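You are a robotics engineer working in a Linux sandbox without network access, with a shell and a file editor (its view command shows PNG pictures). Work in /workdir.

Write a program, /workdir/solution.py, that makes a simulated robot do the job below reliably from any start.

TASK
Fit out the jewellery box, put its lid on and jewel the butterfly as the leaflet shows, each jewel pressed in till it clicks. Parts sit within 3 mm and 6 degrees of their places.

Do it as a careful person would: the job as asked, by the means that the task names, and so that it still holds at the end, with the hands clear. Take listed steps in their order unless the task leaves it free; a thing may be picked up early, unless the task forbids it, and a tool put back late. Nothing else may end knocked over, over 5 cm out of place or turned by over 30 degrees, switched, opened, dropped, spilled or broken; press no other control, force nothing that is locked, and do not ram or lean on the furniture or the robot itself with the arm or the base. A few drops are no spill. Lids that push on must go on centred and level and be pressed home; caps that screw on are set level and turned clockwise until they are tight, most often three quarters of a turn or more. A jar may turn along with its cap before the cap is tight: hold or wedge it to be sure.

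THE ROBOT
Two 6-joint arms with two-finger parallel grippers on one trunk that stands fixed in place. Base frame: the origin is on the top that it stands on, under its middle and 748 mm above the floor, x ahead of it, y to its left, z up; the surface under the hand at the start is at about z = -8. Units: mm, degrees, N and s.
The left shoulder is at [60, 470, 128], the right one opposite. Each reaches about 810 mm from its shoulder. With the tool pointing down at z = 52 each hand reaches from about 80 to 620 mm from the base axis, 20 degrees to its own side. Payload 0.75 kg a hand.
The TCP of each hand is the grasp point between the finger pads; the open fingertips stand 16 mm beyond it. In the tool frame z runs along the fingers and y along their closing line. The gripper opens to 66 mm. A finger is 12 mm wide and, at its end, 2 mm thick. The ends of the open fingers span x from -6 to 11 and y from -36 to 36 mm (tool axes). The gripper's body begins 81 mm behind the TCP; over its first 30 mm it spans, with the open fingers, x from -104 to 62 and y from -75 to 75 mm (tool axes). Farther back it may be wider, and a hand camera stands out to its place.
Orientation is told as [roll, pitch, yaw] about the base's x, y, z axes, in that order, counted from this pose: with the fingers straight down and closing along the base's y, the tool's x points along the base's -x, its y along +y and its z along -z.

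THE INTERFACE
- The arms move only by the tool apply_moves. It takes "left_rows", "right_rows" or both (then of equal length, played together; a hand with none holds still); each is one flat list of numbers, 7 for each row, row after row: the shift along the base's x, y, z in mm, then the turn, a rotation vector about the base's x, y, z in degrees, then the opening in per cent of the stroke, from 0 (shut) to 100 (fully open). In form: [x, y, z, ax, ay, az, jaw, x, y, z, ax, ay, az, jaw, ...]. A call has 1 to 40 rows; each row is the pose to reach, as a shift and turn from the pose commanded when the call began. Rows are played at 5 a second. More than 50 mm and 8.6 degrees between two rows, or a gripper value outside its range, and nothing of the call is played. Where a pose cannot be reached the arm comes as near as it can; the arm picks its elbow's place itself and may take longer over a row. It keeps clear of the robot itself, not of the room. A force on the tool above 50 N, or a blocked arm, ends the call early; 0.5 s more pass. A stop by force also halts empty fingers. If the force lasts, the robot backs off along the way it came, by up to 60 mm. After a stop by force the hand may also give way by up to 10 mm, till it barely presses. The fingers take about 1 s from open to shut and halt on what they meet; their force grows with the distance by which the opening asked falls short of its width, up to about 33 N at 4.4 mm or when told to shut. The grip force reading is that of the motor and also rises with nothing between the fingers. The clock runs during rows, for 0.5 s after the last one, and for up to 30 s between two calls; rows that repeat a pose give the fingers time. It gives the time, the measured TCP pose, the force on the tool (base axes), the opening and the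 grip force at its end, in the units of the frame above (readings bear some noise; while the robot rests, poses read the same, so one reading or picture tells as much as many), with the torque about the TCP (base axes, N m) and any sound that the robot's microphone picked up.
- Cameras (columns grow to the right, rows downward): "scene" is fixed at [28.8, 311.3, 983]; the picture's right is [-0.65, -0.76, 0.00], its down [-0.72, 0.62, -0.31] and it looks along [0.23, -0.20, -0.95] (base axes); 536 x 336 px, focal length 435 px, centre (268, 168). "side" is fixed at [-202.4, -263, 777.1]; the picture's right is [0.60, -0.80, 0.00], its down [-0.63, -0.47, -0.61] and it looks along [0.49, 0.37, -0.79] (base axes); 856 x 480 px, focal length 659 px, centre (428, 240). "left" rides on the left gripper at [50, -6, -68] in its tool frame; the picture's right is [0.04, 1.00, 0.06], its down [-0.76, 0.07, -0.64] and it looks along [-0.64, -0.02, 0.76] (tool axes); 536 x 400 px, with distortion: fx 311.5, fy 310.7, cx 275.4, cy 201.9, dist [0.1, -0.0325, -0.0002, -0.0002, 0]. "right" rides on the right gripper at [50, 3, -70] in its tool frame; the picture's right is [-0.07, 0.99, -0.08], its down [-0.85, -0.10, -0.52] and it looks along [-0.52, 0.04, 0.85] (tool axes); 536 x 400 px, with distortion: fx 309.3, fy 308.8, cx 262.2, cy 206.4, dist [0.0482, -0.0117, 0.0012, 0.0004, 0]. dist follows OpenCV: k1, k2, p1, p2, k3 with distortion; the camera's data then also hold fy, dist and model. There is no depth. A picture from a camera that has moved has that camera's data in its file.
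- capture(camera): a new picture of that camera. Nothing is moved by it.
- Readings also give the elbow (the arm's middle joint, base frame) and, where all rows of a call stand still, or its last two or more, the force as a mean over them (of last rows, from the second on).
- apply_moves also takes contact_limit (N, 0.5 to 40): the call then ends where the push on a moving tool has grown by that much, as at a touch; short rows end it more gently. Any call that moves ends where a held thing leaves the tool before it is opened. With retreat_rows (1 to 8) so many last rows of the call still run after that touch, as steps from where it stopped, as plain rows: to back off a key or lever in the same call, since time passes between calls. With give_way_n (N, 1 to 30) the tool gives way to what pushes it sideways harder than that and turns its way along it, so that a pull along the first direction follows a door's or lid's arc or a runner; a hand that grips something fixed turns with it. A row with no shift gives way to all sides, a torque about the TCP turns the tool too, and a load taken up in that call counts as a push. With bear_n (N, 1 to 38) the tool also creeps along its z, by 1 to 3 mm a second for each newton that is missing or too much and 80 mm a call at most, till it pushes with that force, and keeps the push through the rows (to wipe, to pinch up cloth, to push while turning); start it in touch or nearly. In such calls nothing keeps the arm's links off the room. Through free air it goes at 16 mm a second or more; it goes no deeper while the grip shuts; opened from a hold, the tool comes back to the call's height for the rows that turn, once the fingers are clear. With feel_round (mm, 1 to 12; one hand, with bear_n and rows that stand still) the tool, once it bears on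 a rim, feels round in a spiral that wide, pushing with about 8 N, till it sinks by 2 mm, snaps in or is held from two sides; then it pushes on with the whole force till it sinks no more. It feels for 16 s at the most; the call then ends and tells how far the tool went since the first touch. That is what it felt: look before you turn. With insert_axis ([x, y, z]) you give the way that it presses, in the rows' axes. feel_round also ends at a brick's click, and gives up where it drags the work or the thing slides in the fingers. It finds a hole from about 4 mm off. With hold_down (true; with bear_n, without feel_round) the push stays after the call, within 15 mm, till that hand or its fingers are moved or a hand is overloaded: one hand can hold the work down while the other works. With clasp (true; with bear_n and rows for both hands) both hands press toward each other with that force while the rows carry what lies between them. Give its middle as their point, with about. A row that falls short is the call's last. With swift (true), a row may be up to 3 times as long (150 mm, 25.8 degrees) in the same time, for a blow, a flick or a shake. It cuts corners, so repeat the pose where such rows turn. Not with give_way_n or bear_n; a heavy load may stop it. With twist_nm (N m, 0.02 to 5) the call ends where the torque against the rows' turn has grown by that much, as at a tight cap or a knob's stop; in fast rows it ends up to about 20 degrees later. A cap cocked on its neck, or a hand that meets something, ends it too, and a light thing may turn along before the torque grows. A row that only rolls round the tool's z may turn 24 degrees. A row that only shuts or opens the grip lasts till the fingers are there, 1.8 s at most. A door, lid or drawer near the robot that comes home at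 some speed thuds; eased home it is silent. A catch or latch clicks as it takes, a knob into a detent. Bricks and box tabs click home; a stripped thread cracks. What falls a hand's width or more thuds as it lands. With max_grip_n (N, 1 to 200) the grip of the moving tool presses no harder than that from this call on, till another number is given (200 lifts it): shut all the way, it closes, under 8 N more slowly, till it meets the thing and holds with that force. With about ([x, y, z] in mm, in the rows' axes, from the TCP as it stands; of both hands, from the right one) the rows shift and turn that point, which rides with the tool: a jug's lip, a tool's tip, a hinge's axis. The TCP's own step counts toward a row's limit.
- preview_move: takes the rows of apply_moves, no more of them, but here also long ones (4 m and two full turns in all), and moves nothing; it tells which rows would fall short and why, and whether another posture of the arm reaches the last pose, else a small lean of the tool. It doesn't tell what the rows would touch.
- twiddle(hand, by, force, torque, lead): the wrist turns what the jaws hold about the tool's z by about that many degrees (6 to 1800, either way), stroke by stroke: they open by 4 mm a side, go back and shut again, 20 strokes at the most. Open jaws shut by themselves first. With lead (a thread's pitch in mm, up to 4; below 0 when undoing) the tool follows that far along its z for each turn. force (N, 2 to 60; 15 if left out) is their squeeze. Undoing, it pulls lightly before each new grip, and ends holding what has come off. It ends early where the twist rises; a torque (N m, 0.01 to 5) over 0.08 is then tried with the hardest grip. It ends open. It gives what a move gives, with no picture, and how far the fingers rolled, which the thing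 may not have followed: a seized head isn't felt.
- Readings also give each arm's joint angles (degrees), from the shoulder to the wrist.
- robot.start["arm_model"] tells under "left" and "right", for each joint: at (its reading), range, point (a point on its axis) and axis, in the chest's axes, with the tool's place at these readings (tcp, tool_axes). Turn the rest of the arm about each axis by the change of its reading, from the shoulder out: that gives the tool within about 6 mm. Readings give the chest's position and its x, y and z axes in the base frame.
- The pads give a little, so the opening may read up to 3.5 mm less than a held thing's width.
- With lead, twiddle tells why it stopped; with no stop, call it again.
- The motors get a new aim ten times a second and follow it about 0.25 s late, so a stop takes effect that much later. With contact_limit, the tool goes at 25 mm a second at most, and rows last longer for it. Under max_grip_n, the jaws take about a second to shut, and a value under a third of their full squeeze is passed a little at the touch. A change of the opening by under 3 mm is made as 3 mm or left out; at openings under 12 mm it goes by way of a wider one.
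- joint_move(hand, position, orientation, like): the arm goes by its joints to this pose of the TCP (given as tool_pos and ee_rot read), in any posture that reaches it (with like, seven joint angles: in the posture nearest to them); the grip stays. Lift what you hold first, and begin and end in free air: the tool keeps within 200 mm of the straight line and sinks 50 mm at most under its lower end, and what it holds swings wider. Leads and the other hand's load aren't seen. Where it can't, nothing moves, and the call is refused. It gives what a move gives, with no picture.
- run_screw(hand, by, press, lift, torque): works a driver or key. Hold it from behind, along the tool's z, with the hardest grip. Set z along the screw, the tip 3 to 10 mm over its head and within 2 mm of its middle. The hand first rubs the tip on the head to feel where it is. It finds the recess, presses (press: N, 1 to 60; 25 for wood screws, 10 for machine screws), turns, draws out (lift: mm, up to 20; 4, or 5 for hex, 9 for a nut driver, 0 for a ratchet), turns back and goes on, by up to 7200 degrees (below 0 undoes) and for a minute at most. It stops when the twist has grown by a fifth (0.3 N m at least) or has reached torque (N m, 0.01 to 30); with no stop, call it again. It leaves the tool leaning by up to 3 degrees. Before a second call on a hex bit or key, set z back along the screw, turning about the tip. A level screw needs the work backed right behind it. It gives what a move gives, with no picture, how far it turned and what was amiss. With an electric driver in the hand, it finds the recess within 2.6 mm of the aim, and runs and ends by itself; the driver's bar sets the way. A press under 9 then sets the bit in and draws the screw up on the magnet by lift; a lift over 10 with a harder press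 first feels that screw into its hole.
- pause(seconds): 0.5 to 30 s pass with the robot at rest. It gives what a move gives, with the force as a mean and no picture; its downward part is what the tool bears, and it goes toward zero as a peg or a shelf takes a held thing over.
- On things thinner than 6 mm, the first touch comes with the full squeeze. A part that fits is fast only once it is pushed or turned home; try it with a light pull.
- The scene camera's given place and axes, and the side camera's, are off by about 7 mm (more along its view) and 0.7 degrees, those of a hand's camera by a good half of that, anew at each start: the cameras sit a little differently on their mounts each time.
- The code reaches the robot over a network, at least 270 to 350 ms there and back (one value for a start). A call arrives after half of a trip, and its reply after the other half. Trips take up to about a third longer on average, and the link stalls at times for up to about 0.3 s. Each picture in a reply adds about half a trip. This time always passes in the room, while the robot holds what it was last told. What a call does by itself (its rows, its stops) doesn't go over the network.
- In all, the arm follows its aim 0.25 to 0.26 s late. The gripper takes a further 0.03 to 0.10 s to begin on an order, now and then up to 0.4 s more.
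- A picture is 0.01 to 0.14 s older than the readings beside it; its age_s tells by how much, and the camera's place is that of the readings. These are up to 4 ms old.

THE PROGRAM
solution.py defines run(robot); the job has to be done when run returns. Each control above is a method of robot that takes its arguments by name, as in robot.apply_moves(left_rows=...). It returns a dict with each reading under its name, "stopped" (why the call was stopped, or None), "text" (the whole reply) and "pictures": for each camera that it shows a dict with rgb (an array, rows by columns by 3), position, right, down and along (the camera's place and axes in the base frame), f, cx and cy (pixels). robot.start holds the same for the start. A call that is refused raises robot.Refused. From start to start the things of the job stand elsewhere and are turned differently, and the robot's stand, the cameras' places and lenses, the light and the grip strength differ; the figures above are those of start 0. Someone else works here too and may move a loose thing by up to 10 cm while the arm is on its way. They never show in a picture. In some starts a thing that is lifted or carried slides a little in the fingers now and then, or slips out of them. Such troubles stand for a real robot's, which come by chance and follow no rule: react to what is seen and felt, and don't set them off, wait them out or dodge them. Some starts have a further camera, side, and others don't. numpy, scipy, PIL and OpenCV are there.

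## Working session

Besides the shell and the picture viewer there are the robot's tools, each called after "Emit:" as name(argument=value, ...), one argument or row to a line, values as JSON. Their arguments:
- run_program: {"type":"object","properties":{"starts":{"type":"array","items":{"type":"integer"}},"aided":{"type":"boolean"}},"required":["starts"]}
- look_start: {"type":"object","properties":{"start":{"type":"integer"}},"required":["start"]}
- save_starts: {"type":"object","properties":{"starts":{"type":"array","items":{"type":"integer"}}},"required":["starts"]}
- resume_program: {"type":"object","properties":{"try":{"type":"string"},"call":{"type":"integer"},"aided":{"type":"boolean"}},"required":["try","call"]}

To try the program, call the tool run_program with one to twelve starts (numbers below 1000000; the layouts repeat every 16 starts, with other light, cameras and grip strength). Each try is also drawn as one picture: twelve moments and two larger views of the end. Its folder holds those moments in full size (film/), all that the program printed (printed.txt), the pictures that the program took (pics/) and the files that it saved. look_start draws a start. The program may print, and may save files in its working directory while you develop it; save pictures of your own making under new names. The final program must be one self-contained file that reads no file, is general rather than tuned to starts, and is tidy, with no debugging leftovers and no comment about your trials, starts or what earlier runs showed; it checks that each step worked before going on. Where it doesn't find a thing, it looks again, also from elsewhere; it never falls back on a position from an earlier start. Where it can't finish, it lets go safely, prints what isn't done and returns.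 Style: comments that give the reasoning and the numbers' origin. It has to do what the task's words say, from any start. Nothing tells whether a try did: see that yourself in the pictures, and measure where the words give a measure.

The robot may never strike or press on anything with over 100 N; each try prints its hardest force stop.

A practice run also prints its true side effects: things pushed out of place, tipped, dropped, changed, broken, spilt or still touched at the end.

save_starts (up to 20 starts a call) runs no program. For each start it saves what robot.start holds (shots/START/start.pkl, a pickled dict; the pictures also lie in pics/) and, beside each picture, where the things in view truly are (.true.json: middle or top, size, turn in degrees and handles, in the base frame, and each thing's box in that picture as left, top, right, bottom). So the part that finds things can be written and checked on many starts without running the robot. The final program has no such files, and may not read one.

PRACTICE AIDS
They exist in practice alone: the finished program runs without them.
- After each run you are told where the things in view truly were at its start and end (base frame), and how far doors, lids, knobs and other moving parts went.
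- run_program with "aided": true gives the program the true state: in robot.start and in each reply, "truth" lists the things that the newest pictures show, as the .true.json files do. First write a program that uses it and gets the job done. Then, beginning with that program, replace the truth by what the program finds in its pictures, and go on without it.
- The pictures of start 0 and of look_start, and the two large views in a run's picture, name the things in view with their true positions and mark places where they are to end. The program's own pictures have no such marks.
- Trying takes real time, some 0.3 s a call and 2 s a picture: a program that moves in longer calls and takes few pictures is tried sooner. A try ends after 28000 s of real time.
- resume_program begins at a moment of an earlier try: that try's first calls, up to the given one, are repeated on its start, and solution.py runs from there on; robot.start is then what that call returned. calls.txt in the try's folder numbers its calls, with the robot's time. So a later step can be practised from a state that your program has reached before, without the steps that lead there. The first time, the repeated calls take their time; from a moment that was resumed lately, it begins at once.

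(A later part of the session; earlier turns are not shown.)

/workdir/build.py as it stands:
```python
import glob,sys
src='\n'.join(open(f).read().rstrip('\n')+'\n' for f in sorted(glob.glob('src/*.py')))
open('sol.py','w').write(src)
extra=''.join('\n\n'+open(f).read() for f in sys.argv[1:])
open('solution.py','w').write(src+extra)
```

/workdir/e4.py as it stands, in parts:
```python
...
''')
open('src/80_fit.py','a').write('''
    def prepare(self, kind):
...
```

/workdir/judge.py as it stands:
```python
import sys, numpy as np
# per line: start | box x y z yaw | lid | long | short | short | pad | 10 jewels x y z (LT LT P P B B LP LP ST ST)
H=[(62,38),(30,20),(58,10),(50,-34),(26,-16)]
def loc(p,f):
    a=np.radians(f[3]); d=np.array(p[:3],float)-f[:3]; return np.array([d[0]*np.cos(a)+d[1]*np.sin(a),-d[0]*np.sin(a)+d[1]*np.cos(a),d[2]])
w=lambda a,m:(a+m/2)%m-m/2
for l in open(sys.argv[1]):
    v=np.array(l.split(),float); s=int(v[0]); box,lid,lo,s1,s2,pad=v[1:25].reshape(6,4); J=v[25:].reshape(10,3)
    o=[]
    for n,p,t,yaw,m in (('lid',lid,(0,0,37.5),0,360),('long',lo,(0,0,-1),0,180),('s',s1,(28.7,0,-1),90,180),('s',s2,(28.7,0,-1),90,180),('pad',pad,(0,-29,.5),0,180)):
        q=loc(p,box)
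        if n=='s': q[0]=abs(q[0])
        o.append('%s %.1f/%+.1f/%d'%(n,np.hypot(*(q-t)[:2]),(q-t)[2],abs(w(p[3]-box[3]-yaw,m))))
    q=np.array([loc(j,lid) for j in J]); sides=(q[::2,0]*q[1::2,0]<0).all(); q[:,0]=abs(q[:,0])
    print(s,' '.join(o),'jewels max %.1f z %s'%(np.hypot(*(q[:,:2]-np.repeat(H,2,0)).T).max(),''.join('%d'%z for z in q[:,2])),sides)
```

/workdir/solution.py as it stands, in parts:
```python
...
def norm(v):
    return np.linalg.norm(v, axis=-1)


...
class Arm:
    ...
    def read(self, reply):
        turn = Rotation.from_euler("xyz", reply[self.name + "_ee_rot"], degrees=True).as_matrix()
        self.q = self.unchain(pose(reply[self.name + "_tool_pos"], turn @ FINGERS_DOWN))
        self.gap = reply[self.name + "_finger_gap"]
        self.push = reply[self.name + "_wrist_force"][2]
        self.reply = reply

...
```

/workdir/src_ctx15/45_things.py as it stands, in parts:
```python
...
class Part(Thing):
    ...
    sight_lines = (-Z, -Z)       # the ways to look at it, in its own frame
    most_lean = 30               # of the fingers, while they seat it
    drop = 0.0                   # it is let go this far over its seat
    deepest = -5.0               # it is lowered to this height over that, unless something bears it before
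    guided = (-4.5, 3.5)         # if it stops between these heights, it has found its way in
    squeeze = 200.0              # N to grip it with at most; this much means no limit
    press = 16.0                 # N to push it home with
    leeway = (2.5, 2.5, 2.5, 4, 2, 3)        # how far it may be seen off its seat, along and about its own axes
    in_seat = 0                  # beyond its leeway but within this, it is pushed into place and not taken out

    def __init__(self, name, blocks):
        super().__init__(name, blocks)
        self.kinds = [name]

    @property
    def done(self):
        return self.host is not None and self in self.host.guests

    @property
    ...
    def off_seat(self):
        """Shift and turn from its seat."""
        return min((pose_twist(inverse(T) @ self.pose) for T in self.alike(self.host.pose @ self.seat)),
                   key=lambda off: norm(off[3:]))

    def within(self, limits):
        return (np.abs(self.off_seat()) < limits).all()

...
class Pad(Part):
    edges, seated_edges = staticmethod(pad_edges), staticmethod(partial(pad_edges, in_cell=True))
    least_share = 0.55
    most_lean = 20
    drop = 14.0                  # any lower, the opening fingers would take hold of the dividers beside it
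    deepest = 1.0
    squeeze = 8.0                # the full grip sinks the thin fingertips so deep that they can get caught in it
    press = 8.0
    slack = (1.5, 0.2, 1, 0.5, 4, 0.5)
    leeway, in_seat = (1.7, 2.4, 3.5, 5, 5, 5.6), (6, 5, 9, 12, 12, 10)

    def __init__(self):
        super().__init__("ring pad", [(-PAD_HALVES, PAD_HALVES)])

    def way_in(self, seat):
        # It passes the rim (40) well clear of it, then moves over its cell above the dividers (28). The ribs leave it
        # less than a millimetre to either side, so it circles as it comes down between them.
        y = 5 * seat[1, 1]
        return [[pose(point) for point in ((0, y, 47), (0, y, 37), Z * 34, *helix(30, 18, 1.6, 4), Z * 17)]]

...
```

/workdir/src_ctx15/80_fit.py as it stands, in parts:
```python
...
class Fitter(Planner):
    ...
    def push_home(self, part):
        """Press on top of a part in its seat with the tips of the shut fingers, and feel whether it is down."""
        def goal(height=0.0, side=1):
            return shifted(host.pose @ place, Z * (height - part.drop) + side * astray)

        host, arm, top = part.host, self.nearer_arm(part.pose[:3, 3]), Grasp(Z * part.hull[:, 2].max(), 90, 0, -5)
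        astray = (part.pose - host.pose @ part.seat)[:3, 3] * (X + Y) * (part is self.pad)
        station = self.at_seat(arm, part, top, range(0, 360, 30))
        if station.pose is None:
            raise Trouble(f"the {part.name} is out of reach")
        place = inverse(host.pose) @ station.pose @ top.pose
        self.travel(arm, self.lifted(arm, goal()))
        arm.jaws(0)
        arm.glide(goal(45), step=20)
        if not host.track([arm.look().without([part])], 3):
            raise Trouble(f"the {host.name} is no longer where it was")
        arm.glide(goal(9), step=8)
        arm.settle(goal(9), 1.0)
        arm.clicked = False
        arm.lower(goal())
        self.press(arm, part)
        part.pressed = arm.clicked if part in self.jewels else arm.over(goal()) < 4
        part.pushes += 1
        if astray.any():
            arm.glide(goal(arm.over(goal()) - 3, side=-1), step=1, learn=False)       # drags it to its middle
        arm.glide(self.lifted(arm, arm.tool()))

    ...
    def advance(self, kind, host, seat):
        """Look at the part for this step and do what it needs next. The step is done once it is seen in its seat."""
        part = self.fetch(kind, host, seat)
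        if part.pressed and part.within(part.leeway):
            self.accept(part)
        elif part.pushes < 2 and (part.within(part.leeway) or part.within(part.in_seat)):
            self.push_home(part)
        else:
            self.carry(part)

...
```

```bash
cd /workdir && python3 build.py && cmp solution.py final_v3.py && echo restored; for d in runs/046_*; do echo "== $d"; awk '/===== 3/{p=1} p' $d/notes.txt | grep -E "inspect.* off|push_home|TROUBLE|STOPPED|locate" | cut -c1-190; done
```

```text
restored
== runs/046_start265
321 824s inspect left True ['ring pad'] [345.2 174.6  20.3] y-180 t0 TRUE purple ri [348 173  18] y-180 t0 off [ 0.4  0.1  1.   0.1  0.  -1.6]
327 834s locate box [346.1 145.9  -6.4] y-178 t0 TRUE walnut je [348 144  18] y-178 t0
== runs/046_start267
315 792s inspect left True ['ring pad'] [338.5 168.2  24.8] y-16 t0 TRUE purple ri [341 168  24] y-16 t0 off [-1.3  1.1  0.9 -0.1 -0.  -0.3]
331 827s push_home ring pad ok
336 836s inspect left True ['ring pad'] [341.1 166.   24.9] y-17 t0 TRUE purple ri [343 165  24] y-18 t0 off [ 1.4 -0.4  1.3  0.1  0.1 -1.9]
351 868s push_home ring pad ok
356 877s inspect left True ['ring pad'] [340.4 166.5  25. ] y-18 t0 TRUE purple ri [342 166  24] y-19 t0 off [ 0.7 -0.1  1.3  0.1  0.1 -2.4]
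362 887s locate box [347.3 194.6  -1.9] y-15 t0 TRUE walnut je [349 194  23] y-16 t0
== runs/046_start271
306 809s inspect left True ['ring pad'] [327.1 174.5  19.7] y105 t0 TRUE purple ri [332 174  18] y-75 t0 off [ 1.   0.7  1.  -0.   0.   0.1]
321 841s push_home ring pad ok
326 851s inspect left True ['ring pad'] [328.5 172.9  19.8] y105 t0 TRUE purple ri [333 173  18] y-75 t0 off [-1.  -0.   1.3  0.2  0.   0.1]
341 886s push_home ring pad ok
346 896s inspect left True ['ring pad'] [327.6 174.7  19.7] y106 t0 TRUE purple ri [332 175  18] y-74 t0 off [ 0.8  0.5  1.3  0.3 -0.   0.3]
352 907s locate box [300.8 166.5  -7.4] y105 t0 TRUE walnut je [305 166  18] y105 t0
== runs/046_start285
312 790s inspect left True ['ring pad'] [287.1 114.4  21.9] y44 t0 TRUE purple ri [283 116  22] y-136 t0 off [-0.3 -0.1  1.1  0.1 -0.   0.9]
318 800s locate box [267.4 136.1  -4.9] y43 t0 TRUE walnut je [263 137  21] y43 t0
== runs/046_start405
281 716s inspect left True ['ring pad'] [248.    0.4  19.5] y92 t0 TRUE purple ri [247   2  17] y92 t0 off [-0.   0.6  1.5 -0.2 -0.   0.6]
289 735s locate box [219.1  -0.9  -7.6] y92 t0 TRUE walnut je [219   1  16] y92 t0
== runs/046_start513
320 833s inspect left True ['ring pad'] [322.2 203.8  23.6] y175 t0 TRUE purple ri [315 203  23] y175 t0 off [ 0.8  0.   1.2  0.   0.  -1.5]
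326 843s locate box [321.2 175.   -3.2] y176 t0 TRUE walnut je [313 174  23] y176 t0
== runs/046_start517
282 734s inspect left True ['ring pad'] [250.8   7.4  19.8] y90 t0 TRUE purple ri [250   9  17] y90 t0 off [-0.4  1.3  2.2 -0.2  0.1 -0.8]
288 744s locate box [223.1   7.2  -7.8] y91 t0 TRUE walnut je [222   9  16] y91 t0
== runs/046_start521
315 789s inspect left True ['ring pad'] [343.6 173.8  19.8] y-179 t0 TRUE purple ri [347 172  18] y-179 t0 off [-1.4  1.   0.8  0.1 -0.  -0.7]
330 822s push_home ring pad ok
335 830s inspect left True ['ring pad'] [341.5 175.1  19.7] y-179 t0 TRUE purple ri [345 173  18] y-179 t0 off [ 0.7 -0.6  0.9 -0.1 -0.1 -0.6]
341 841s locate box [343.4 145.8  -6.2] y-178 t0 TRUE walnut je [347 144  18] y-178 t0
== runs/046_start524
291 770s inspect left True ['ring pad'] [272.9  35.5  19.1] y172 t0 TRUE purple ri [272  33  18] y-9 t0 off [-1.7  2.1  1.1 -0.1 -0.  -0.1]
307 806s push_home ring pad ok
312 816s inspect left True ['ring pad'] [271.   37.5  19.1] y167 t0 TRUE purple ri [270  35  18] y-14 t0 off [ 0.3  0.1  1.4 -0.1  0.  -4.9]
318 826s locate box [267.6   8.9  -7.9] y172 t0 TRUE walnut je [266   7  17] y171 t0
== runs/046_start525
313 798s inspect left True ['ring pad'] [287.3 120.6  21.9] y41 t0 TRUE purple ri [282 121  22] y-139 t0 off [ 2.6  0.9  1.3 -0.2 -0.  -2.8]
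328 831s push_home ring pad ok
333 840s inspect left True ['ring pad'] [287.7 117.2  22.7] y44 t0 TRUE purple ri [283 118  22] y-136 t0 off [ 0.6 -1.6  2.  -0.1  0.  -0.2]
347 871s push_home ring pad ok
352 880s inspect left True ['ring pad'] [286.6 117.8  22.6] y44 t0 TRUE purple ri [282 118  22] y-136 t0 off [ 0.1 -0.2  1.9 -0.  -0.1  0.1]
358 890s locate box [266.1 139.4  -4.8] y44 t0 TRUE walnut je [262 140  21] y44 t0
== runs/046_start526
307 796s inspect left True ['ring pad'] [244.2 239.3  21.9] y-86 t0 TRUE purple ri [246 236  22] y93 t0 off [-0.4  0.1  1.3  0.2  0.  -1.8]
313 810s locate box [272.9 241.5  -5.1] y-84 t0 TRUE walnut je [274 238  22] y-85 t0
== runs/046_start527
309 787s inspect left True ['ring pad'] [329.9 172.3  18.5] y108 t0 TRUE purple ri [334 172  18] y-72 t0 off [-1.5 -1.   0.7 -0.  -0.1  2.8]
323 817s push_home ring pad ok
328 827s inspect left True ['ring pad'] [329.2 174.6  18.5] y108 t0 TRUE purple ri [333 173  18] y-72 t0 off [ 1.  -0.5  0.3 -0.1  0.   3. ]
342 857s push_home ring pad ok
347 866s inspect left True ['ring pad'] [329.1 173.4  18.3] y108 t0 TRUE purple ri [333 172  18] y-72 t0 off [ 0.  -0.4  0.2 -0.1  0.1  3.1]
353 876s locate box [301.  166.5  -8.3] y105 t0 TRUE walnut je [304 166  18] y105 t0
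```

```bash
cd /workdir && python3 - <<'E'
def rep(f,a,b):
    s=open(f).read(); assert s.count(a)==1,(f,a); open(f,'w').write(s.replace(a,b))
rep('src/45_things.py','''it is pushed into place and not taken out
''','''it is pushed into place and not taken out
    centred = np.inf             # farther than this from its seat's middle, it is pushed even within its leeway
''')
rep('src/45_things.py','''(6, 5, 9, 12, 12, 10)
''','''(6, 5, 9, 12, 12, 10)
    centred = 1.8                # the task's 3 mm, less a good millimetre by which the cameras may err
''')
rep('src/80_fit.py','''        if part.pressed and part.within(part.leeway):
''','''        neat = part.pushes >= 2 or norm(part.off_seat()[:2]) < part.centred
        if part.pressed and neat and part.within(part.leeway):
''')
rep('src/80_fit.py','''side=-1), step=1, learn=False)       # drags''','''side=-0.6), step=1, learn=False)     # drags''')
E
python3 build.py && cp solution.py final_v4.py && diff final_v3.py final_v4.py; awk 'length>120' solution.py | wc -l; python3 -c "import solution"
```

```text
999a1000
>     centred = np.inf             # farther than this from its seat's middle, it is pushed even within its leeway
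1137a1139
>     centred = 1.8                # the task's 3 mm, less a good millimetre by which the cameras may err
2046c2048
<             arm.glide(goal(arm.over(goal()) - 3, side=-1), step=1, learn=False)       # drags it to its middle
---
>             arm.glide(goal(arm.over(goal()) - 3, side=-0.6), step=1, learn=False)     # drags it to its middle
2102c2104,2105
<         if part.pressed and part.within(part.leeway):
---
>         neat = part.pushes >= 2 or norm(part.off_seat()[:2]) < part.centred
>         if part.pressed and neat and part.within(part.leeway):
0
```

Emit:
run_program(
  starts=[640,641,642,643,645,647,649,651,652,653,654,655],
)

```text
start 640: the program ran to its end; ended at 2193 s after 945 calls; force stops 0; side effects: none; picture: runs/047_start640/film.png
truly, at the start (base frame, mm): walnut jewellery box middle [338.0, 182.0, 17.0], turned -143.0 degrees; butterfly lid middle [277.0, 400.0, 10.0], turned 4.0 degrees; long divider middle [343.0, -77.0, 17.0], turned 97.0 degrees; short divider middle [368.0, -31.0, 17.0], turned 97.0 degrees; short divider middle [398.0, -28.0, 17.0], turned 97.0 degrees; purple ring pad middle [397.0, -137.0, 18.0], turned -96.0 degrees; large teal jewel middle [246.0, -4.0, 7.0], turned 81.0 degrees; large teal jewel middle [293.0, -40.0, 7.0], turned 119.0 degrees; small pink jewel middle [302.0, -124.0, 7.0], turned -120.0 degrees; small pink jewel middle [256.0, -87.0, 7.0], turned -37.0 degrees; small blue jewel middle [277.0, 46.0, 1.0], turned -121.0 degrees; small blue jewel middle [288.0, 1.0, 7.0], turned -81.0 degrees; large purple jewel middle [221.0, -186.0, 2.0], turned 109.0 degrees; large purple jewel middle [298.0, -82.0, 7.0], turned -164.0 degrees; small teal jewel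 middle [261.0, -129.0, 7.0], turned -123.0 degrees; small teal jewel middle [307.0, -166.0, 7.0], turned -96.0 degrees
truly, at the end (base frame, mm): walnut jewellery box middle [336.0, 184.0, 17.0], turned -143.0 degrees; butterfly lid middle [336.0, 185.0, 54.0], turned -143.0 degrees; long divider middle [337.0, 184.0, 16.0], turned -143.0 degrees; short divider middle [314.0, 167.0, 16.0], turned 127.0 degrees; short divider middle [360.0, 201.0, 16.0], turned 127.0 degrees; purple ring pad middle [320.0, 207.0, 17.0], turned 35.0 degrees; large teal jewel middle [309.0, 117.0, 56.0], turned -76.0 degrees; large teal jewel middle [408.0, 192.0, 56.0], turned 39.0 degrees; small pink jewel middle [372.0, 187.0, 56.0], turned 7.0 degrees; small pink jewel middle [324.0, 151.0, 56.0], turned 76.0 degrees; small blue jewel middle [296.0, 142.0, 56.0], turned -84.0 degrees; small blue jewel middle [388.0, 212.0, 56.0], turned -116.0 degrees; large purple jewel middle [275.0, 182.0, 56.0], turned -74.0 degrees; large purple jewel middle [355.0, 242.0, 56.0], turned -18.0 degrees; small teal jewel middle [347.0, 213.0, 56.0], turned 49.0 degrees; small teal jewel middle [305.0, 182.0, 56.0], turned 63.0 degrees
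All parts are fitted.

start 641: the program ran to its end; ended at 2488 s after 1076 calls; force stops 0; side effects: none; picture: runs/047_start641/film.png
truly, at the start (base frame, mm): walnut jewellery box middle [312.0, 174.0, 23.0], turned 175.0 degrees; butterfly lid middle [324.0, 387.0, 16.0], turned -46.0 degrees; long divider middle [306.0, -86.0, 23.0], turned 81.0 degrees; short divider middle [356.0, -48.0, 23.0], turned 86.0 degrees; short divider middle [398.0, -56.0, 23.0], turned 86.0 degrees; purple ring pad middle [390.0, -180.0, 25.0], turned -61.0 degrees; large teal jewel middle [281.0, 41.0, 8.0], turned 176.0 degrees; large teal jewel middle [280.0, -42.0, 13.0], turned 167.0 degrees; small pink jewel middle [203.0, -126.0, 6.0], turned 49.0 degrees; small pink jewel middle [327.0, 40.0, 8.0], turned -40.0 degrees; small blue jewel middle [274.0, -126.0, 13.0], turned 117.0 degrees; small blue jewel middle [298.0, -198.0, 8.0], turned 60.0 degrees; large purple jewel middle [247.0, -192.0, 8.0], turned -44.0 degrees; large purple jewel middle [277.0, -84.0, 13.0], turned 27.0 degrees; small teal jewel middle [238.0, -39.0, 13.0], turned 108.0 degrees; small teal jewel middle [414.0, -56.0, 8.0], turned 24.0 degrees
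truly, at the end (base frame, mm): walnut jewellery box middle [312.0, 174.0, 23.0], turned 176.0 degrees; butterfly lid middle [313.0, 174.0, 60.0], turned 175.0 degrees; long divider middle [312.0, 173.0, 22.0], turned 176.0 degrees; short divider middle [284.0, 175.0, 22.0], turned -94.0 degrees; short divider middle [341.0, 171.0, 22.0], turned -94.0 degrees; purple ring pad middle [313.0, 201.0, 23.0], turned -5.0 degrees; large teal jewel middle [248.0, 141.0, 62.0], turned -25.0 degrees; large teal jewel middle [371.0, 131.0, 62.0], turned 57.0 degrees; small pink jewel middle [341.0, 152.0, 62.0], turned 22.0 degrees; small pink jewel middle [281.0, 157.0, 62.0], turned 120.0 degrees; small blue jewel middle [370.0, 160.0, 62.0], turned 157.0 degrees; small blue jewel middle [254.0, 169.0, 62.0], turned -5.0 degrees; large purple jewel middle [365.0, 204.0, 62.0], turned 134.0 degrees; large purple jewel middle [265.0, 212.0, 62.0], turned -53.0 degrees; small teal jewel middle [288.0, 192.0, 62.0], turned -121.0 degrees; small teal jewel middle [340.0, 188.0, 62.0], turned -100.0 degrees
the lid is no longer where it was; looking again
the jewel has shifted in the fingers; looking again
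All parts are fitted.

start 642: the program ran to its end; ended at 2190 s after 966 calls; force stops 0; side effects: none; picture: runs/047_start642/film.png
truly, at the start (base frame, mm): walnut jewellery box middle [218.0, 207.0, 23.0], turned -175.0 degrees; butterfly lid middle [275.0, 429.0, 17.0], turned 66.0 degrees; long divider middle [292.0, -86.0, 23.0], turned 92.0 degrees; short divider middle [321.0, -43.0, 23.0], turned 92.0 degrees; short divider middle [351.0, -42.0, 23.0], turned 92.0 degrees; purple ring pad middle [358.0, -176.0, 25.0], turned -74.0 degrees; large teal jewel middle [306.0, 49.0, 8.0], turned -93.0 degrees; large teal jewel middle [208.0, -174.0, 14.0], turned 151.0 degrees; small pink jewel middle [243.0, -4.0, 13.0], turned -138.0 degrees; small pink jewel middle [248.0, -130.0, 13.0], turned 55.0 degrees; small blue jewel middle [353.0, 50.0, 8.0], turned 170.0 degrees; small blue jewel middle [276.0, -220.0, 8.0], turned 68.0 degrees; large purple jewel middle [246.0, -88.0, 14.0], turned -151.0 degrees; large purple jewel middle [212.0, 42.0, 8.0], turned -27.0 degrees; small teal jewel middle [206.0, -132.0, 13.0], turned -20.0 degrees; small teal jewel middle [204.0, -90.0, 13.0], turned 64.0 degrees
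truly, at the end (base frame, mm): walnut jewellery box middle [218.0, 207.0, 23.0], turned -176.0 degrees; butterfly lid middle [218.0, 206.0, 61.0], turned -176.0 degrees; long divider middle [218.0, 207.0, 22.0], turned -176.0 degrees; short divider middle [246.0, 210.0, 22.0], turned 94.0 degrees; short divider middle [189.0, 205.0, 22.0], turned 95.0 degrees; purple ring pad middle [215.0, 236.0, 24.0], turned -175.0 degrees; large teal jewel middle [283.0, 173.0, 63.0], turned -89.0 degrees; large teal jewel middle [159.0, 163.0, 63.0], turned 51.0 degrees; small pink jewel middle [190.0, 184.0, 62.0], turned 121.0 degrees; small pink jewel middle [250.0, 189.0, 62.0], turned -106.0 degrees; small blue jewel middle [161.0, 192.0, 62.0], turned 99.0 degrees; small blue jewel middle [277.0, 201.0, 62.0], turned 173.0 degrees; large purple jewel middle [265.0, 244.0, 63.0], turned 153.0 degrees; large purple jewel middle [166.0, 236.0, 63.0], turned 127.0 degrees; small teal jewel middle [191.0, 220.0, 62.0], turned 14.0 degrees; small teal jewel middle [243.0, 224.0, 62.0], turned -66.0 degrees
the ring pad is no longer where it was; looking again
All parts are fitted.

start 643: the program ran to its end; ended at 2008 s after 867 calls; force stops 0; side effects: none; picture: runs/047_start643/film.png
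truly, at the start (base frame, mm): walnut jewellery box middle [291.0, 21.0, 19.0], turned -154.0 degrees; butterfly lid middle [212.0, 249.0, 12.0], turned -12.0 degrees; long divider middle [323.0, -256.0, 19.0], turned 95.0 degrees; short divider middle [349.0, -211.0, 19.0], turned 95.0 degrees; short divider middle [378.0, -209.0, 19.0], turned 95.0 degrees; purple ring pad middle [377.0, -304.0, 21.0], turned 97.0 degrees; large teal jewel middle [229.0, -129.0, 4.0], turned 102.0 degrees; large teal jewel middle [277.0, -260.0, 9.0], turned -87.0 degrees; small pink jewel middle [231.0, -223.0, 9.0], turned 17.0 degrees; small pink jewel middle [239.0, -306.0, 9.0], turned 93.0 degrees; small blue jewel middle [269.0, -177.0, 9.0], turned 46.0 degrees; small blue jewel middle [285.0, -344.0, 9.0], turned 178.0 degrees; large purple jewel middle [243.0, -348.0, 9.0], turned 152.0 degrees; large purple jewel middle [273.0, -219.0, 9.0], turned 146.0 degrees; small teal jewel middle [281.0, -302.0, 9.0], turned 4.0 degrees; small teal jewel middle [235.0, -264.0, 9.0], turned 104.0 degrees
truly, at the end (base frame, mm): walnut jewellery box middle [290.0, 21.0, 19.0], turned -155.0 degrees; butterfly lid middle [291.0, 22.0, 56.0], turned -155.0 degrees; long divider middle [290.0, 21.0, 18.0], turned -155.0 degrees; short divider middle [264.0, 9.0, 18.0], turned -65.0 degrees; short divider middle [317.0, 34.0, 18.0], turned 115.0 degrees; purple ring pad middle [277.0, 46.0, 19.0], turned 24.0 degrees; large teal jewel middle [363.0, 14.0, 58.0], turned -83.0 degrees; large teal jewel middle [251.0, -39.0, 58.0], turned 133.0 degrees; small pink jewel middle [272.0, -9.0, 58.0], turned -168.0 degrees; small pink jewel middle [326.0, 17.0, 58.0], turned 57.0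 degrees; small blue jewel middle [243.0, -12.0, 58.0], turned -139.0 degrees; small blue jewel middle [348.0, 38.0, 58.0], turned 159.0 degrees; large purple jewel middle [322.0, 74.0, 58.0], turned 180.0 degrees; large purple jewel middle [231.0, 32.0, 58.0], turned -84.0 degrees; small teal jewel middle [308.0, 48.0, 58.0], turned -11.0 degrees; small teal jewel middle [260.0, 25.0, 58.0], turned -96.0 degrees
All parts are fitted.

start 645: the program ran to its end; ended at 1789 s after 791 calls; force stops 0; side effects: none; picture: runs/047_start645/film.png
truly, at the start (base frame, mm): walnut jewellery box middle [219.0, 3.0, 16.0], turned 91.0 degrees; butterfly lid middle [222.0, 268.0, 10.0], turned -76.0 degrees; long divider middle [295.0, -300.0, 16.0], turned 85.0 degrees; short divider middle [328.0, -260.0, 16.0], turned 85.0 degrees; short divider middle [348.0, -263.0, 16.0], turned 86.0 degrees; purple ring pad middle [344.0, -388.0, 18.0], turned 41.0 degrees; large teal jewel middle [211.0, -176.0, 1.0], turned 92.0 degrees; large teal jewel middle [249.0, -296.0, 7.0], turned -151.0 degrees; small pink jewel middle [203.0, -334.0, 6.0], turned 103.0 degrees; small pink jewel middle [293.0, -156.0, 1.0], turned -77.0 degrees; small blue jewel middle [207.0, -292.0, 6.0], turned 124.0 degrees; small blue jewel middle [242.0, -379.0, 6.0], turned -168.0 degrees; large purple jewel middle [200.0, -376.0, 7.0], turned 13.0 degrees; large purple jewel middle [252.0, -254.0, 7.0], turned 44.0 degrees; small teal jewel middle [211.0, -250.0, 6.0], turned 167.0 degrees; small teal jewel middle [245.0, -337.0, 6.0], turned 80.0 degrees
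truly, at the end (base frame, mm): walnut jewellery box middle [224.0, 12.0, 16.0], turned 91.0 degrees; butterfly lid middle [225.0, 12.0, 54.0], turned 91.0 degrees; long divider middle [224.0, 12.0, 15.0], turned 91.0 degrees; short divider middle [223.0, 41.0, 15.0], turned -179.0 degrees; short divider middle [225.0, -17.0, 15.0], turned -179.0 degrees; purple ring pad middle [253.0, 11.0, 17.0], turned 93.0 degrees; large teal jewel middle [186.0, 74.0, 56.0], turned 138.0 degrees; large teal jewel middle [188.0, -50.0, 56.0], turned -45.0 degrees; small pink jewel middle [206.0, -18.0, 55.0], turned -16.0 degrees; small pink jewel middle [204.0, 42.0, 55.0], turned -16.0 degrees; small blue jewel middle [214.0, 70.0, 55.0], turned -67.0 degrees; small blue jewel middle [216.0, -46.0, 55.0], turned 88.0 degrees; large purple jewel middle [260.0, -37.0, 56.0], turned -135.0 degrees; large purple jewel middle [258.0, 63.0, 56.0], turned -15.0 degrees; small teal jewel middle [240.0, 39.0, 55.0], turned 136.0 degrees; small teal jewel middle [242.0, -13.0, 55.0], turned -132.0 degrees
All parts are fitted.

start 647: the program ran to its end; ended at 2474 s after 1050 calls; force stops 0; side effects: none; picture: runs/047_start647/film.png
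truly, at the start (base frame, mm): walnut jewellery box middle [297.0, 223.0, 20.0], turned 91.0 degrees; butterfly lid middle [263.0, 436.0, 13.0], turned -168.0 degrees; long divider middle [274.0, -89.0, 20.0], turned 95.0 degrees; short divider middle [300.0, -44.0, 20.0], turned 95.0 degrees; short divider middle [330.0, -42.0, 20.0], turned 95.0 degrees; purple ring pad middle [352.0, -182.0, 21.0], turned 48.0 degrees; large teal jewel middle [193.0, -180.0, 10.0], turned -32.0 degrees; large teal jewel middle [228.0, -93.0, 10.0], turned -164.0 degrees; small pink jewel middle [186.0, -97.0, 10.0], turned -144.0 degrees; small pink jewel middle [309.0, 54.0, 4.0], turned -131.0 degrees; small blue jewel middle [203.0, 45.0, 4.0], turned 141.0 degrees; small blue jewel middle [231.0, -135.0, 10.0], turned -140.0 degrees; large purple jewel middle [178.0, -13.0, 10.0], turned 166.0 degrees; large purple jewel middle [163.0, 37.0, 5.0], turned -177.0 degrees; small teal jewel middle [190.0, -139.0, 10.0], turned -64.0 degrees; small teal jewel middle [235.0, -177.0, 10.0], turned 41.0 degrees
truly, at the end (base frame, mm): walnut jewellery box middle [298.0, 222.0, 20.0], turned 90.0 degrees; butterfly lid middle [298.0, 223.0, 57.0], turned 90.0 degrees; long divider middle [298.0, 222.0, 19.0], turned -90.0 degrees; short divider middle [298.0, 194.0, 19.0], turned 0.0 degrees; short divider middle [298.0, 252.0, 19.0], turned 0.0 degrees; purple ring pad middle [326.0, 222.0, 20.0], turned 90.0 degrees; large teal jewel middle [261.0, 161.0, 59.0], turned -92.0 degrees; large teal jewel middle [260.0, 285.0, 59.0], turned -136.0 degrees; small pink jewel middle [278.0, 253.0, 59.0], turned -174.0 degrees; small pink jewel middle [279.0, 193.0, 59.0], turned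 115.0 degrees; small blue jewel middle [288.0, 281.0, 59.0], turned -175.0 degrees; small blue jewel middle [289.0, 165.0, 59.0], turned 25.0 degrees; large purple jewel middle [333.0, 173.0, 59.0], turned 165.0 degrees; large purple jewel middle [332.0, 273.0, 59.0], turned -132.0 degrees; small teal jewel middle [314.0, 249.0, 59.0], turned 11.0 degrees; small teal jewel middle [315.0, 197.0, 59.0], turned -95.0 degrees
the jewel is no longer where it was; looking again
All parts are fitted.

start 649: the program ran to its end; ended at 2066 s after 914 calls; force stops 0; side effects: none; picture: runs/047_start649/film.png
truly, at the start (base frame, mm): walnut jewellery box middle [348.0, 143.0, 18.0], turned -179.0 degrees; butterfly lid middle [345.0, 354.0, 11.0], turned 56.0 degrees; long divider middle [332.0, -59.0, 18.0], turned 86.0 degrees; short divider middle [365.0, -19.0, 18.0], turned 86.0 degrees; short divider middle [407.0, -16.0, 18.0], turned 85.0 degrees; purple ring pad middle [374.0, -128.0, 20.0], turned 63.0 degrees; large teal jewel middle [289.0, -14.0, 9.0], turned 126.0 degrees; large teal jewel middle [286.0, -56.0, 9.0], turned 59.0 degrees; small pink jewel middle [188.0, -110.0, 3.0], turned -60.0 degrees; small pink jewel middle [284.0, -98.0, 8.0], turned 144.0 degrees; small blue jewel middle [244.0, -53.0, 8.0], turned 3.0 degrees; small blue jewel middle [343.0, -194.0, 3.0], turned -178.0 degrees; large purple jewel middle [239.0, -137.0, 9.0], turned 164.0 degrees; large purple jewel middle [250.0, 31.0, 9.0], turned -175.0 degrees; small teal jewel middle [292.0, 28.0, 8.0], turned 17.0 degrees; small teal jewel middle [247.0, -11.0, 8.0], turned -35.0 degrees
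truly, at the end (base frame, mm): walnut jewellery box middle [349.0, 143.0, 18.0], turned -179.0 degrees; butterfly lid middle [349.0, 142.0, 55.0], turned -178.0 degrees; long divider middle [349.0, 143.0, 17.0], turned -179.0 degrees; short divider middle [319.0, 142.0, 17.0], turned 91.0 degrees; short divider middle [378.0, 143.0, 17.0], turned -89.0 degrees; purple ring pad middle [347.0, 171.0, 18.0], turned -178.0 degrees; large teal jewel middle [288.0, 103.0, 58.0], turned -37.0 degrees; large teal jewel middle [412.0, 106.0, 58.0], turned 151.0 degrees; small pink jewel middle [380.0, 123.0, 57.0], turned -160.0 degrees; small pink jewel middle [320.0, 122.0, 57.0], turned -139.0 degrees; small blue jewel middle [408.0, 134.0, 57.0], turned -175.0 degrees; small blue jewel middle [292.0, 131.0, 57.0], turned 18.0 degrees; large purple jewel middle [398.0, 178.0, 58.0], turned 45.0 degrees; large purple jewel middle [298.0, 175.0, 58.0], turned 97.0 degrees; small teal jewel middle [375.0, 159.0, 57.0], turned 4.0 degrees; small teal jewel middle [323.0, 158.0, 57.0], turned 132.0 degrees
All parts are fitted.

start 651: the program ran to its end; ended at 2300 s after 982 calls; force stops 0; side effects: none; picture: runs/047_start651/film.png
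truly, at the start (base frame, mm): walnut jewellery box middle [350.0, 194.0, 23.0], turned -16.0 degrees; butterfly lid middle [276.0, 440.0, 17.0], turned 79.0 degrees; long divider middle [328.0, -57.0, 24.0], turned 88.0 degrees; short divider middle [361.0, -17.0, 24.0], turned 86.0 degrees; short divider middle [391.0, -19.0, 24.0], turned 86.0 degrees; purple ring pad middle [370.0, -126.0, 25.0], turned 166.0 degrees; large teal jewel middle [285.0, -12.0, 14.0], turned 66.0 degrees; large teal jewel middle [282.0, -54.0, 14.0], turned -81.0 degrees; small pink jewel middle [238.0, -93.0, 13.0], turned -73.0 degrees; small pink jewel middle [374.0, 73.0, 8.0], turned -131.0 degrees; small blue jewel middle [243.0, -10.0, 13.0], turned -13.0 degrees; small blue jewel middle [277.0, -138.0, 13.0], turned 98.0 degrees; large purple jewel middle [235.0, -135.0, 14.0], turned -158.0 degrees; large purple jewel middle [246.0, 32.0, 14.0], turned -60.0 degrees; small teal jewel middle [280.0, -96.0, 13.0], turned 105.0 degrees; small teal jewel middle [240.0, -52.0, 13.0], turned -87.0 degrees
truly, at the end (base frame, mm): walnut jewellery box middle [350.0, 192.0, 23.0], turned -15.0 degrees; butterfly lid middle [350.0, 192.0, 61.0], turned -16.0 degrees; long divider middle [350.0, 193.0, 22.0], turned -15.0 degrees; short divider middle [378.0, 185.0, 22.0], turned -105.0 degrees; short divider middle [322.0, 200.0, 22.0], turned 75.0 degrees; purple ring pad middle [340.0, 164.0, 24.0], turned 165.0 degrees; large teal jewel middle [300.0, 245.0, 63.0], turned -144.0 degrees; large teal jewel middle [420.0, 212.0, 63.0], turned -127.0 degrees; small pink jewel middle [326.0, 219.0, 62.0], turned -44.0 degrees; small pink jewel middle [384.0, 203.0, 62.0],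 turned 139.0 degrees; small blue jewel middle [409.0, 186.0, 62.0], turned 33.0 degrees; small blue jewel middle [297.0, 217.0, 62.0], turned -69.0 degrees; large purple jewel middle [389.0, 145.0, 63.0], turned -158.0 degrees; large purple jewel middle [293.0, 172.0, 63.0], turned 165.0 degrees; small teal jewel middle [321.0, 183.0, 62.0], turned -165.0 degrees; small teal jewel middle [371.0, 169.0, 62.0], turned 123.0 degrees
the jewel has shifted in the fingers; looking again
All parts are fitted.

start 652: the program ran to its end; ended at 1747 s after 734 calls; force stops 0; side effects: none; picture: runs/047_start652/film.png
truly, at the start (base frame, mm): walnut jewellery box middle [266.0, 6.0, 17.0], turned 172.0 degrees; butterfly lid middle [245.0, 264.0, 11.0], turned 120.0 degrees; long divider middle [331.0, -241.0, 17.0], turned 91.0 degrees; short divider middle [360.0, -198.0, 17.0], turned 91.0 degrees; short divider middle [401.0, -206.0, 17.0], turned 90.0 degrees; purple ring pad middle [379.0, -306.0, 19.0], turned 18.0 degrees; large teal jewel middle [241.0, -159.0, 8.0], turned -161.0 degrees; large teal jewel middle [246.0, -327.0, 8.0], turned -145.0 degrees; small pink jewel middle [245.0, -285.0, 7.0], turned -70.0 degrees; small pink jewel middle [283.0, -158.0, 7.0], turned 36.0 degrees; small blue jewel middle [220.0, -114.0, 2.0], turned -27.0 degrees; small blue jewel middle [300.0, -353.0, 2.0], turned -14.0 degrees; large purple jewel middle [285.0, -242.0, 8.0], turned 58.0 degrees; large purple jewel middle [275.0, -114.0, 3.0], turned -162.0 degrees; small teal jewel middle [287.0, -284.0, 7.0], turned 168.0 degrees; small teal jewel middle [390.0, -110.0, 2.0], turned 115.0 degrees
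truly, at the end (base frame, mm): walnut jewellery box middle [267.0, 7.0, 17.0], turned 171.0 degrees; butterfly lid middle [268.0, 8.0, 55.0], turned 171.0 degrees; long divider middle [267.0, 7.0, 16.0], turned 171.0 degrees; short divider middle [239.0, 12.0, 16.0], turned 81.0 degrees; short divider middle [297.0, 3.0, 16.0], turned -99.0 degrees; purple ring pad middle [274.0, 36.0, 18.0], turned -7.0 degrees; large teal jewel middle [324.0, -39.0, 57.0], turned 41.0 degrees; large teal jewel middle [201.0, -21.0, 57.0], turned -33.0 degrees; small pink jewel middle [236.0, -8.0, 56.0], turned 13.0 degrees; small pink jewel middle [295.0, -17.0, 56.0], turned -91.0 degrees; small blue jewel middle [209.0, 6.0, 56.0], turned 40.0 degrees; small blue jewel middle [324.0, -11.0, 56.0], turned 53.0 degrees; large purple jewel middle [224.0, 49.0, 57.0], turned -85.0 degrees; large purple jewel middle [323.0, 34.0, 57.0], turned -154.0 degrees; small teal jewel middle [245.0, 27.0, 56.0], turned -124.0 degrees; small teal jewel middle [296.0, 20.0, 56.0], turned -90.0 degrees
All parts are fitted.

start 653: the program ran to its end; ended at 2140 s after 897 calls; force stops 0; side effects: none; picture: runs/047_start653/film.png
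truly, at the start (base frame, mm): walnut jewellery box middle [263.0, 137.0, 21.0], turned 44.0 degrees; butterfly lid middle [284.0, 441.0, 15.0], turned -148.0 degrees; long divider middle [342.0, -87.0, 22.0], turned 93.0 degrees; short divider middle [370.0, -44.0, 22.0], turned 93.0 degrees; short divider middle [400.0, -42.0, 22.0], turned -87.0 degrees; purple ring pad middle [429.0, -204.0, 18.0], turned -47.0 degrees; large teal jewel middle [250.0, -7.0, 12.0], turned -103.0 degrees; large teal jewel middle [258.0, -175.0, 12.0], turned 58.0 degrees; small pink jewel middle [254.0, -91.0, 11.0], turned 5.0 degrees; small pink jewel middle [298.0, -131.0, 11.0], turned 100.0 degrees; small blue jewel middle [292.0, -5.0, 11.0], turned -87.0 degrees; small blue jewel middle [326.0, -208.0, 6.0], turned -53.0 degrees; large purple jewel middle [296.0, -89.0, 12.0], turned -51.0 degrees; large purple jewel middle [294.0, -47.0, 12.0], turned 5.0 degrees; small teal jewel middle [252.0, -49.0, 11.0], turned -44.0 degrees; small teal jewel middle [256.0, -133.0, 11.0], turned -161.0 degrees
truly, at the end (base frame, mm): walnut jewellery box middle [263.0, 138.0, 21.0], turned 44.0 degrees; butterfly lid middle [263.0, 138.0, 59.0], turned 44.0 degrees; long divider middle [263.0, 138.0, 20.0], turned 44.0 degrees; short divider middle [284.0, 157.0, 20.0], turned 134.0 degrees; short divider middle [242.0, 117.0, 20.0], turned -46.0 degrees; purple ring pad middle [282.0, 115.0, 22.0], turned -135.0 degrees; large teal jewel middle [192.0, 123.0, 61.0], turned 151.0 degrees; large teal jewel middle [282.0, 209.0, 61.0], turned -78.0 degrees; small pink jewel middle [271.0, 173.0, 60.0], turned -116.0 degrees; small pink jewel middle [228.0, 132.0, 60.0], turned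 98.0 degrees; small blue jewel middle [214.0, 105.0, 60.0], turned -102.0 degrees; small blue jewel middle [298.0, 186.0, 60.0], turned -24.0 degrees; large purple jewel middle [251.0, 79.0, 61.0], turned -38.0 degrees; large purple jewel middle [323.0, 148.0, 61.0], turned -71.0 degrees; small teal jewel middle [293.0, 145.0, 60.0], turned 90.0 degrees; small teal jewel middle [255.0, 109.0, 60.0], turned -72.0 degrees
All parts are fitted.

start 654: the program ran to its end; ended at 2069 s after 877 calls; force stops 0; side effects: none; picture: runs/047_start654/film.png
truly, at the start (base frame, mm): walnut jewellery box middle [274.0, 239.0, 22.0], turned -85.0 degrees; butterfly lid middle [312.0, 539.0, 15.0], turned -177.0 degrees; long divider middle [289.0, -22.0, 22.0], turned 84.0 degrees; short divider middle [334.0, 8.0, 22.0], turned 86.0 degrees; short divider middle [353.0, 13.0, 22.0], turned 84.0 degrees; purple ring pad middle [348.0, -122.0, 23.0], turned -148.0 degrees; large teal jewel middle [210.0, 70.0, 12.0], turned -63.0 degrees; large teal jewel middle [243.0, -18.0, 12.0], turned -89.0 degrees; small pink jewel middle [202.0, -13.0, 12.0], turned -6.0 degrees; small pink jewel middle [263.0, 110.0, 7.0], turned -6.0 degrees; small blue jewel middle [239.0, -59.0, 12.0], turned 144.0 degrees; small blue jewel middle [287.0, -138.0, 5.0], turned 1.0 degrees; large purple jewel middle [204.0, -126.0, 7.0], turned -110.0 degrees; large purple jewel middle [248.0, 24.0, 12.0], turned -11.0 degrees; small teal jewel middle [197.0, -55.0, 12.0], turned -147.0 degrees; small teal jewel middle [206.0, 28.0, 12.0], turned 38.0 degrees
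truly, at the end (base frame, mm): walnut jewellery box middle [274.0, 236.0, 22.0], turned -84.0 degrees; butterfly lid middle [274.0, 236.0, 59.0], turned -84.0 degrees; long divider middle [274.0, 236.0, 21.0], turned 96.0 degrees; short divider middle [277.0, 207.0, 21.0], turned -174.0 degrees; short divider middle [271.0, 264.0, 21.0], turned 6.0 degrees; purple ring pad middle [245.0, 233.0, 22.0], turned 94.0 degrees; large teal jewel middle [306.0, 301.0, 61.0], turned -72.0 degrees; large teal jewel middle [318.0, 178.0, 61.0], turned 172.0 degrees; small pink jewel middle [291.0, 268.0, 61.0], turned 180.0 degrees; small pink jewel middle [297.0, 208.0, 61.0], turned -2.0 degrees; small blue jewel middle [290.0, 179.0, 61.0], turned -166.0 degrees; small blue jewel middle [279.0, 295.0, 61.0], turned -87.0 degrees; large purple jewel middle [236.0, 282.0, 61.0], turned -5.0 degrees; large purple jewel middle [245.0, 183.0, 61.0], turned 175.0 degrees; small teal jewel middle [256.0, 260.0, 61.0], turned -111.0 degrees; small teal jewel middle [261.0, 208.0, 61.0], turned -92.0 degrees
All parts are fitted.

start 655: the program ran to its end; ended at 2141 s after 915 calls; force stops 0; side effects: none; picture: runs/047_start655/film.png
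truly, at the start (base frame, mm): walnut jewellery box middle [304.0, 167.0, 18.0], turned 105.0 degrees; butterfly lid middle [268.0, 462.0, 11.0], turned -2.0 degrees; long divider middle [293.0, -92.0, 18.0], turned 84.0 degrees; short divider middle [335.0, -53.0, 18.0], turned 87.0 degrees; short divider middle [365.0, -55.0, 18.0], turned 87.0 degrees; purple ring pad middle [370.0, -183.0, 20.0], turned -25.0 degrees; large teal jewel middle [259.0, -49.0, 9.0], turned -104.0 degrees; large teal jewel middle [257.0, -91.0, 9.0], turned -28.0 degrees; small pink jewel middle [254.0, -133.0, 8.0], turned 37.0 degrees; small pink jewel middle [273.0, 35.0, 3.0], turned -41.0 degrees; small blue jewel middle [203.0, 39.0, 3.0], turned 115.0 degrees; small blue jewel middle [212.0, -130.0, 8.0], turned 95.0 degrees; large purple jewel middle [220.0, -5.0, 9.0], turned 165.0 degrees; large purple jewel middle [210.0, -172.0, 9.0], turned -159.0 degrees; small teal jewel middle [252.0, -175.0, 8.0], turned 55.0 degrees; small teal jewel middle [215.0, -88.0, 8.0], turned 123.0 degrees
truly, at the end (base frame, mm): walnut jewellery box middle [305.0, 162.0, 18.0], turned 106.0 degrees; butterfly lid middle [305.0, 162.0, 55.0], turned 105.0 degrees; long divider middle [305.0, 162.0, 17.0], turned 105.0 degrees; short divider middle [313.0, 134.0, 17.0], turned -164.0 degrees; short divider middle [297.0, 190.0, 17.0], turned -165.0 degrees; purple ring pad middle [333.0, 169.0, 18.0], turned -74.0 degrees; large teal jewel middle [252.0, 212.0, 58.0], turned 32.0 degrees; large teal jewel middle [285.0, 92.0, 58.0], turned 123.0 degrees; small pink jewel middle [294.0, 128.0, 57.0], turned -67.0 degrees; small pink jewel middle [278.0, 186.0, 57.0], turned 125.0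 degrees; small blue jewel middle [280.0, 215.0, 57.0], turned -110.0 degrees; small blue jewel middle [311.0, 103.0, 57.0], turned -84.0 degrees; large purple jewel middle [351.0, 123.0, 58.0], turned 108.0 degrees; large purple jewel middle [325.0, 219.0, 57.0], turned 52.0 degrees; small teal jewel middle [328.0, 141.0, 57.0], turned 164.0 degrees; small teal jewel middle [314.0, 191.0, 57.0], turned 79.0 degrees
All parts are fitted.
```

```bash
cd /workdir && cat > end047.txt <<'E'
640 336 184 17 -143 336 185 54 -143 337 184 16 -143 314 167 16 127 360 201 16 127 320 207 17 35 309 117 56 408 192 56 372 187 56 324 151 56 296 142 56 388 212 56 275 182 56 355 242 56 347 213 56 305 182 56
641 312 174 23 176 313 174 60 175 312 173 22 176 284 175 22 -94 341 171 22 -94 313 201 23 -5 248 141 62 371 131 62 341 152 62 281 157 62 370 160 62 254 169 62 365 204 62 265 212 62 288 192 62 340 188 62
642 218 207 23 -176 218 206 61 -176 218 207 22 -176 246 210 22 94 189 205 22 95 215 236 24 -175 283 173 63 159 163 63 190 184 62 250 189 62 161 192 62 277 201 62 265 244 63 166 236 63 191 220 62 243 224 62
643 290 21 19 -155 291 22 56 -155 290 21 18 -155 264 9 18 -65 317 34 18 115 277 46 19 24 363 14 58 251 -39 58 272 -9 58 326 17 58 243 -12 58 348 38 58 322 74 58 231 32 58 308 48 58 260 25 58
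645 224 12 16 91 225 12 54 91 224 12 15 91 223 41 15 -179 225 -17 15 -179 253 11 17 93 186 74 56 188 -50 56 206 -18 55 204 42 55 214 70 55 216 -46 55 260 -37 56 258 63 56 240 39 55 242 -13 55
647 298 222 20 90 298 223 57 90 298 222 19 -90 298 194 19 0 298 252 19 0 326 222 20 90 261 161 59 260 285 59 278 253 59 279 193 59 288 281 59 289 165 59 333 173 59 332 273 59 314 249 59 315 197 59
649 349 143 18 -179 349 142 55 -178 349 143 17 -179 319 142 17 91 378 143 17 -89 347 171 18 -178 288 103 58 412 106 58 380 123 57 320 122 57 408 134 57 292 131 57 398 178 58 298 175 58 375 159 57 323 158 57
651 350 192 23 -15 350 192 61 -16 350 193 22 -15 378 185 22 -105 322 200 22 75 340 164 24 165 300 245 63 420 212 63 326 219 62 384 203 62 409 186 62 297 217 62 389 145 63 293 172 63 321 183 62 371 169 62
652 267 7 17 171 268 8 55 171 267 7 16 171 239 12 16 81 297 3 16 -99 274 36 18 -7 324 -39 57 201 -21 57 236 -8 56 295 -17 56 209 6 56 324 -11 56 224 49 57 323 34 57 245 27 56 296 20 56
653 263 138 21 44 263 138 59 44 263 138 20 44 284 157 20 134 242 117 20 -46 282 115 22 -135 192 123 61 282 209 61 271 173 60 228 132 60 214 105 60 298 186 60 251 79 61 323 148 61 293 145 60 255 109 60
654 274 236 22 -84 274 236 59 -84 274 236 21 96 277 207 21 -174 271 264 21 6 245 233 22 94 306 301 61 318 178 61 291 268 61 297 208 61 290 179 61 279 295 61 236 282 61 245 183 61 256 260 61 261 208 61
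655 305 162 18 106 305 162 55 105 305 162 17 105 313 134 17 -164 297 190 17 -165 333 169 18 -74 252 212 58 285 92 58 294 128 57 278 186 57 280 215 57 311 103 57 351 123 58 325 219 57 328 141 57 314 191 57
E
python3 judge.py end047.txt; cmp solution.py final_v4.py && cmp solution.py runs/047_start640/solution.py && echo same; grep -nE "open\(|truth|imwrite|pickle|np\.load|np\.save" solution.py
```

```text
640 lid 1.0/-0.5/0 long 1.0/+0.0/0 s 1.0/+0.0/0 s 1.1/+0.0/0 pad 1.5/-0.5/2 jewels max 0.6 z 2222222222 True
641 lid 1.0/-0.5/1 long 1.0/+0.0/0 s 1.2/+0.0/0 s 1.1/+0.0/0 pad 2.2/-0.5/1 jewels max 1.2 z 2222222222 True
642 lid 1.0/+0.5/0 long 0.0/+0.0/0 s 1.2/+0.0/0 s 0.4/+0.0/1 pad 1.0/+0.5/1 jewels max 1.1 z 2211112211 True
643 lid 1.4/-0.5/0 long 0.0/+0.0/0 s 0.1/+0.0/0 s 1.3/+0.0/0 pad 1.5/-0.5/1 jewels max 0.8 z 2222222222 True
645 lid 1.0/+0.5/0 long 0.0/+0.0/0 s 0.6/+0.0/0 s 0.6/+0.0/0 pad 1.5/+0.5/2 jewels max 0.9 z 2211112211 True
647 lid 1.0/-0.5/0 long 0.0/+0.0/0 s 0.7/+0.0/0 s 1.3/+0.0/0 pad 1.0/-0.5/0 jewels max 1.0 z 2222222222 True
649 lid 1.0/-0.5/1 long 0.0/+0.0/0 s 1.4/+0.0/0 s 0.6/+0.0/0 pad 1.8/-0.5/1 jewels max 1.2 z 3322223322 True
651 lid 0.0/+0.5/1 long 1.0/+0.0/0 s 0.5/+0.0/0 s 0.6/+0.0/0 pad 2.5/+0.5/0 jewels max 1.2 z 2211112211 True
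652 lid 1.4/+0.5/0 long 0.0/+0.0/0 s 0.6/+0.0/0 s 1.7/+0.0/0 pad 2.5/+0.5/2 jewels max 1.2 z 2211112211 True
653 lid 0.0/+0.5/0 long 0.0/+0.0/0 s 1.0/+0.0/0 s 1.1/+0.0/0 pad 2.4/+0.5/1 jewels max 1.0 z 2211112211 True
654 lid 0.0/-0.5/0 long 0.0/+0.0/0 s 0.5/+0.0/0 s 0.5/+0.0/0 pad 0.2/-0.5/2 jewels max 1.2 z 2222222222 True
655 lid 0.0/-0.5/1 long 0.0/+0.0/1 s 0.4/+0.0/0 s 0.4/+0.0/1 pad 1.0/-0.5/0 jewels max 0.8 z 3322223222 True
same
```

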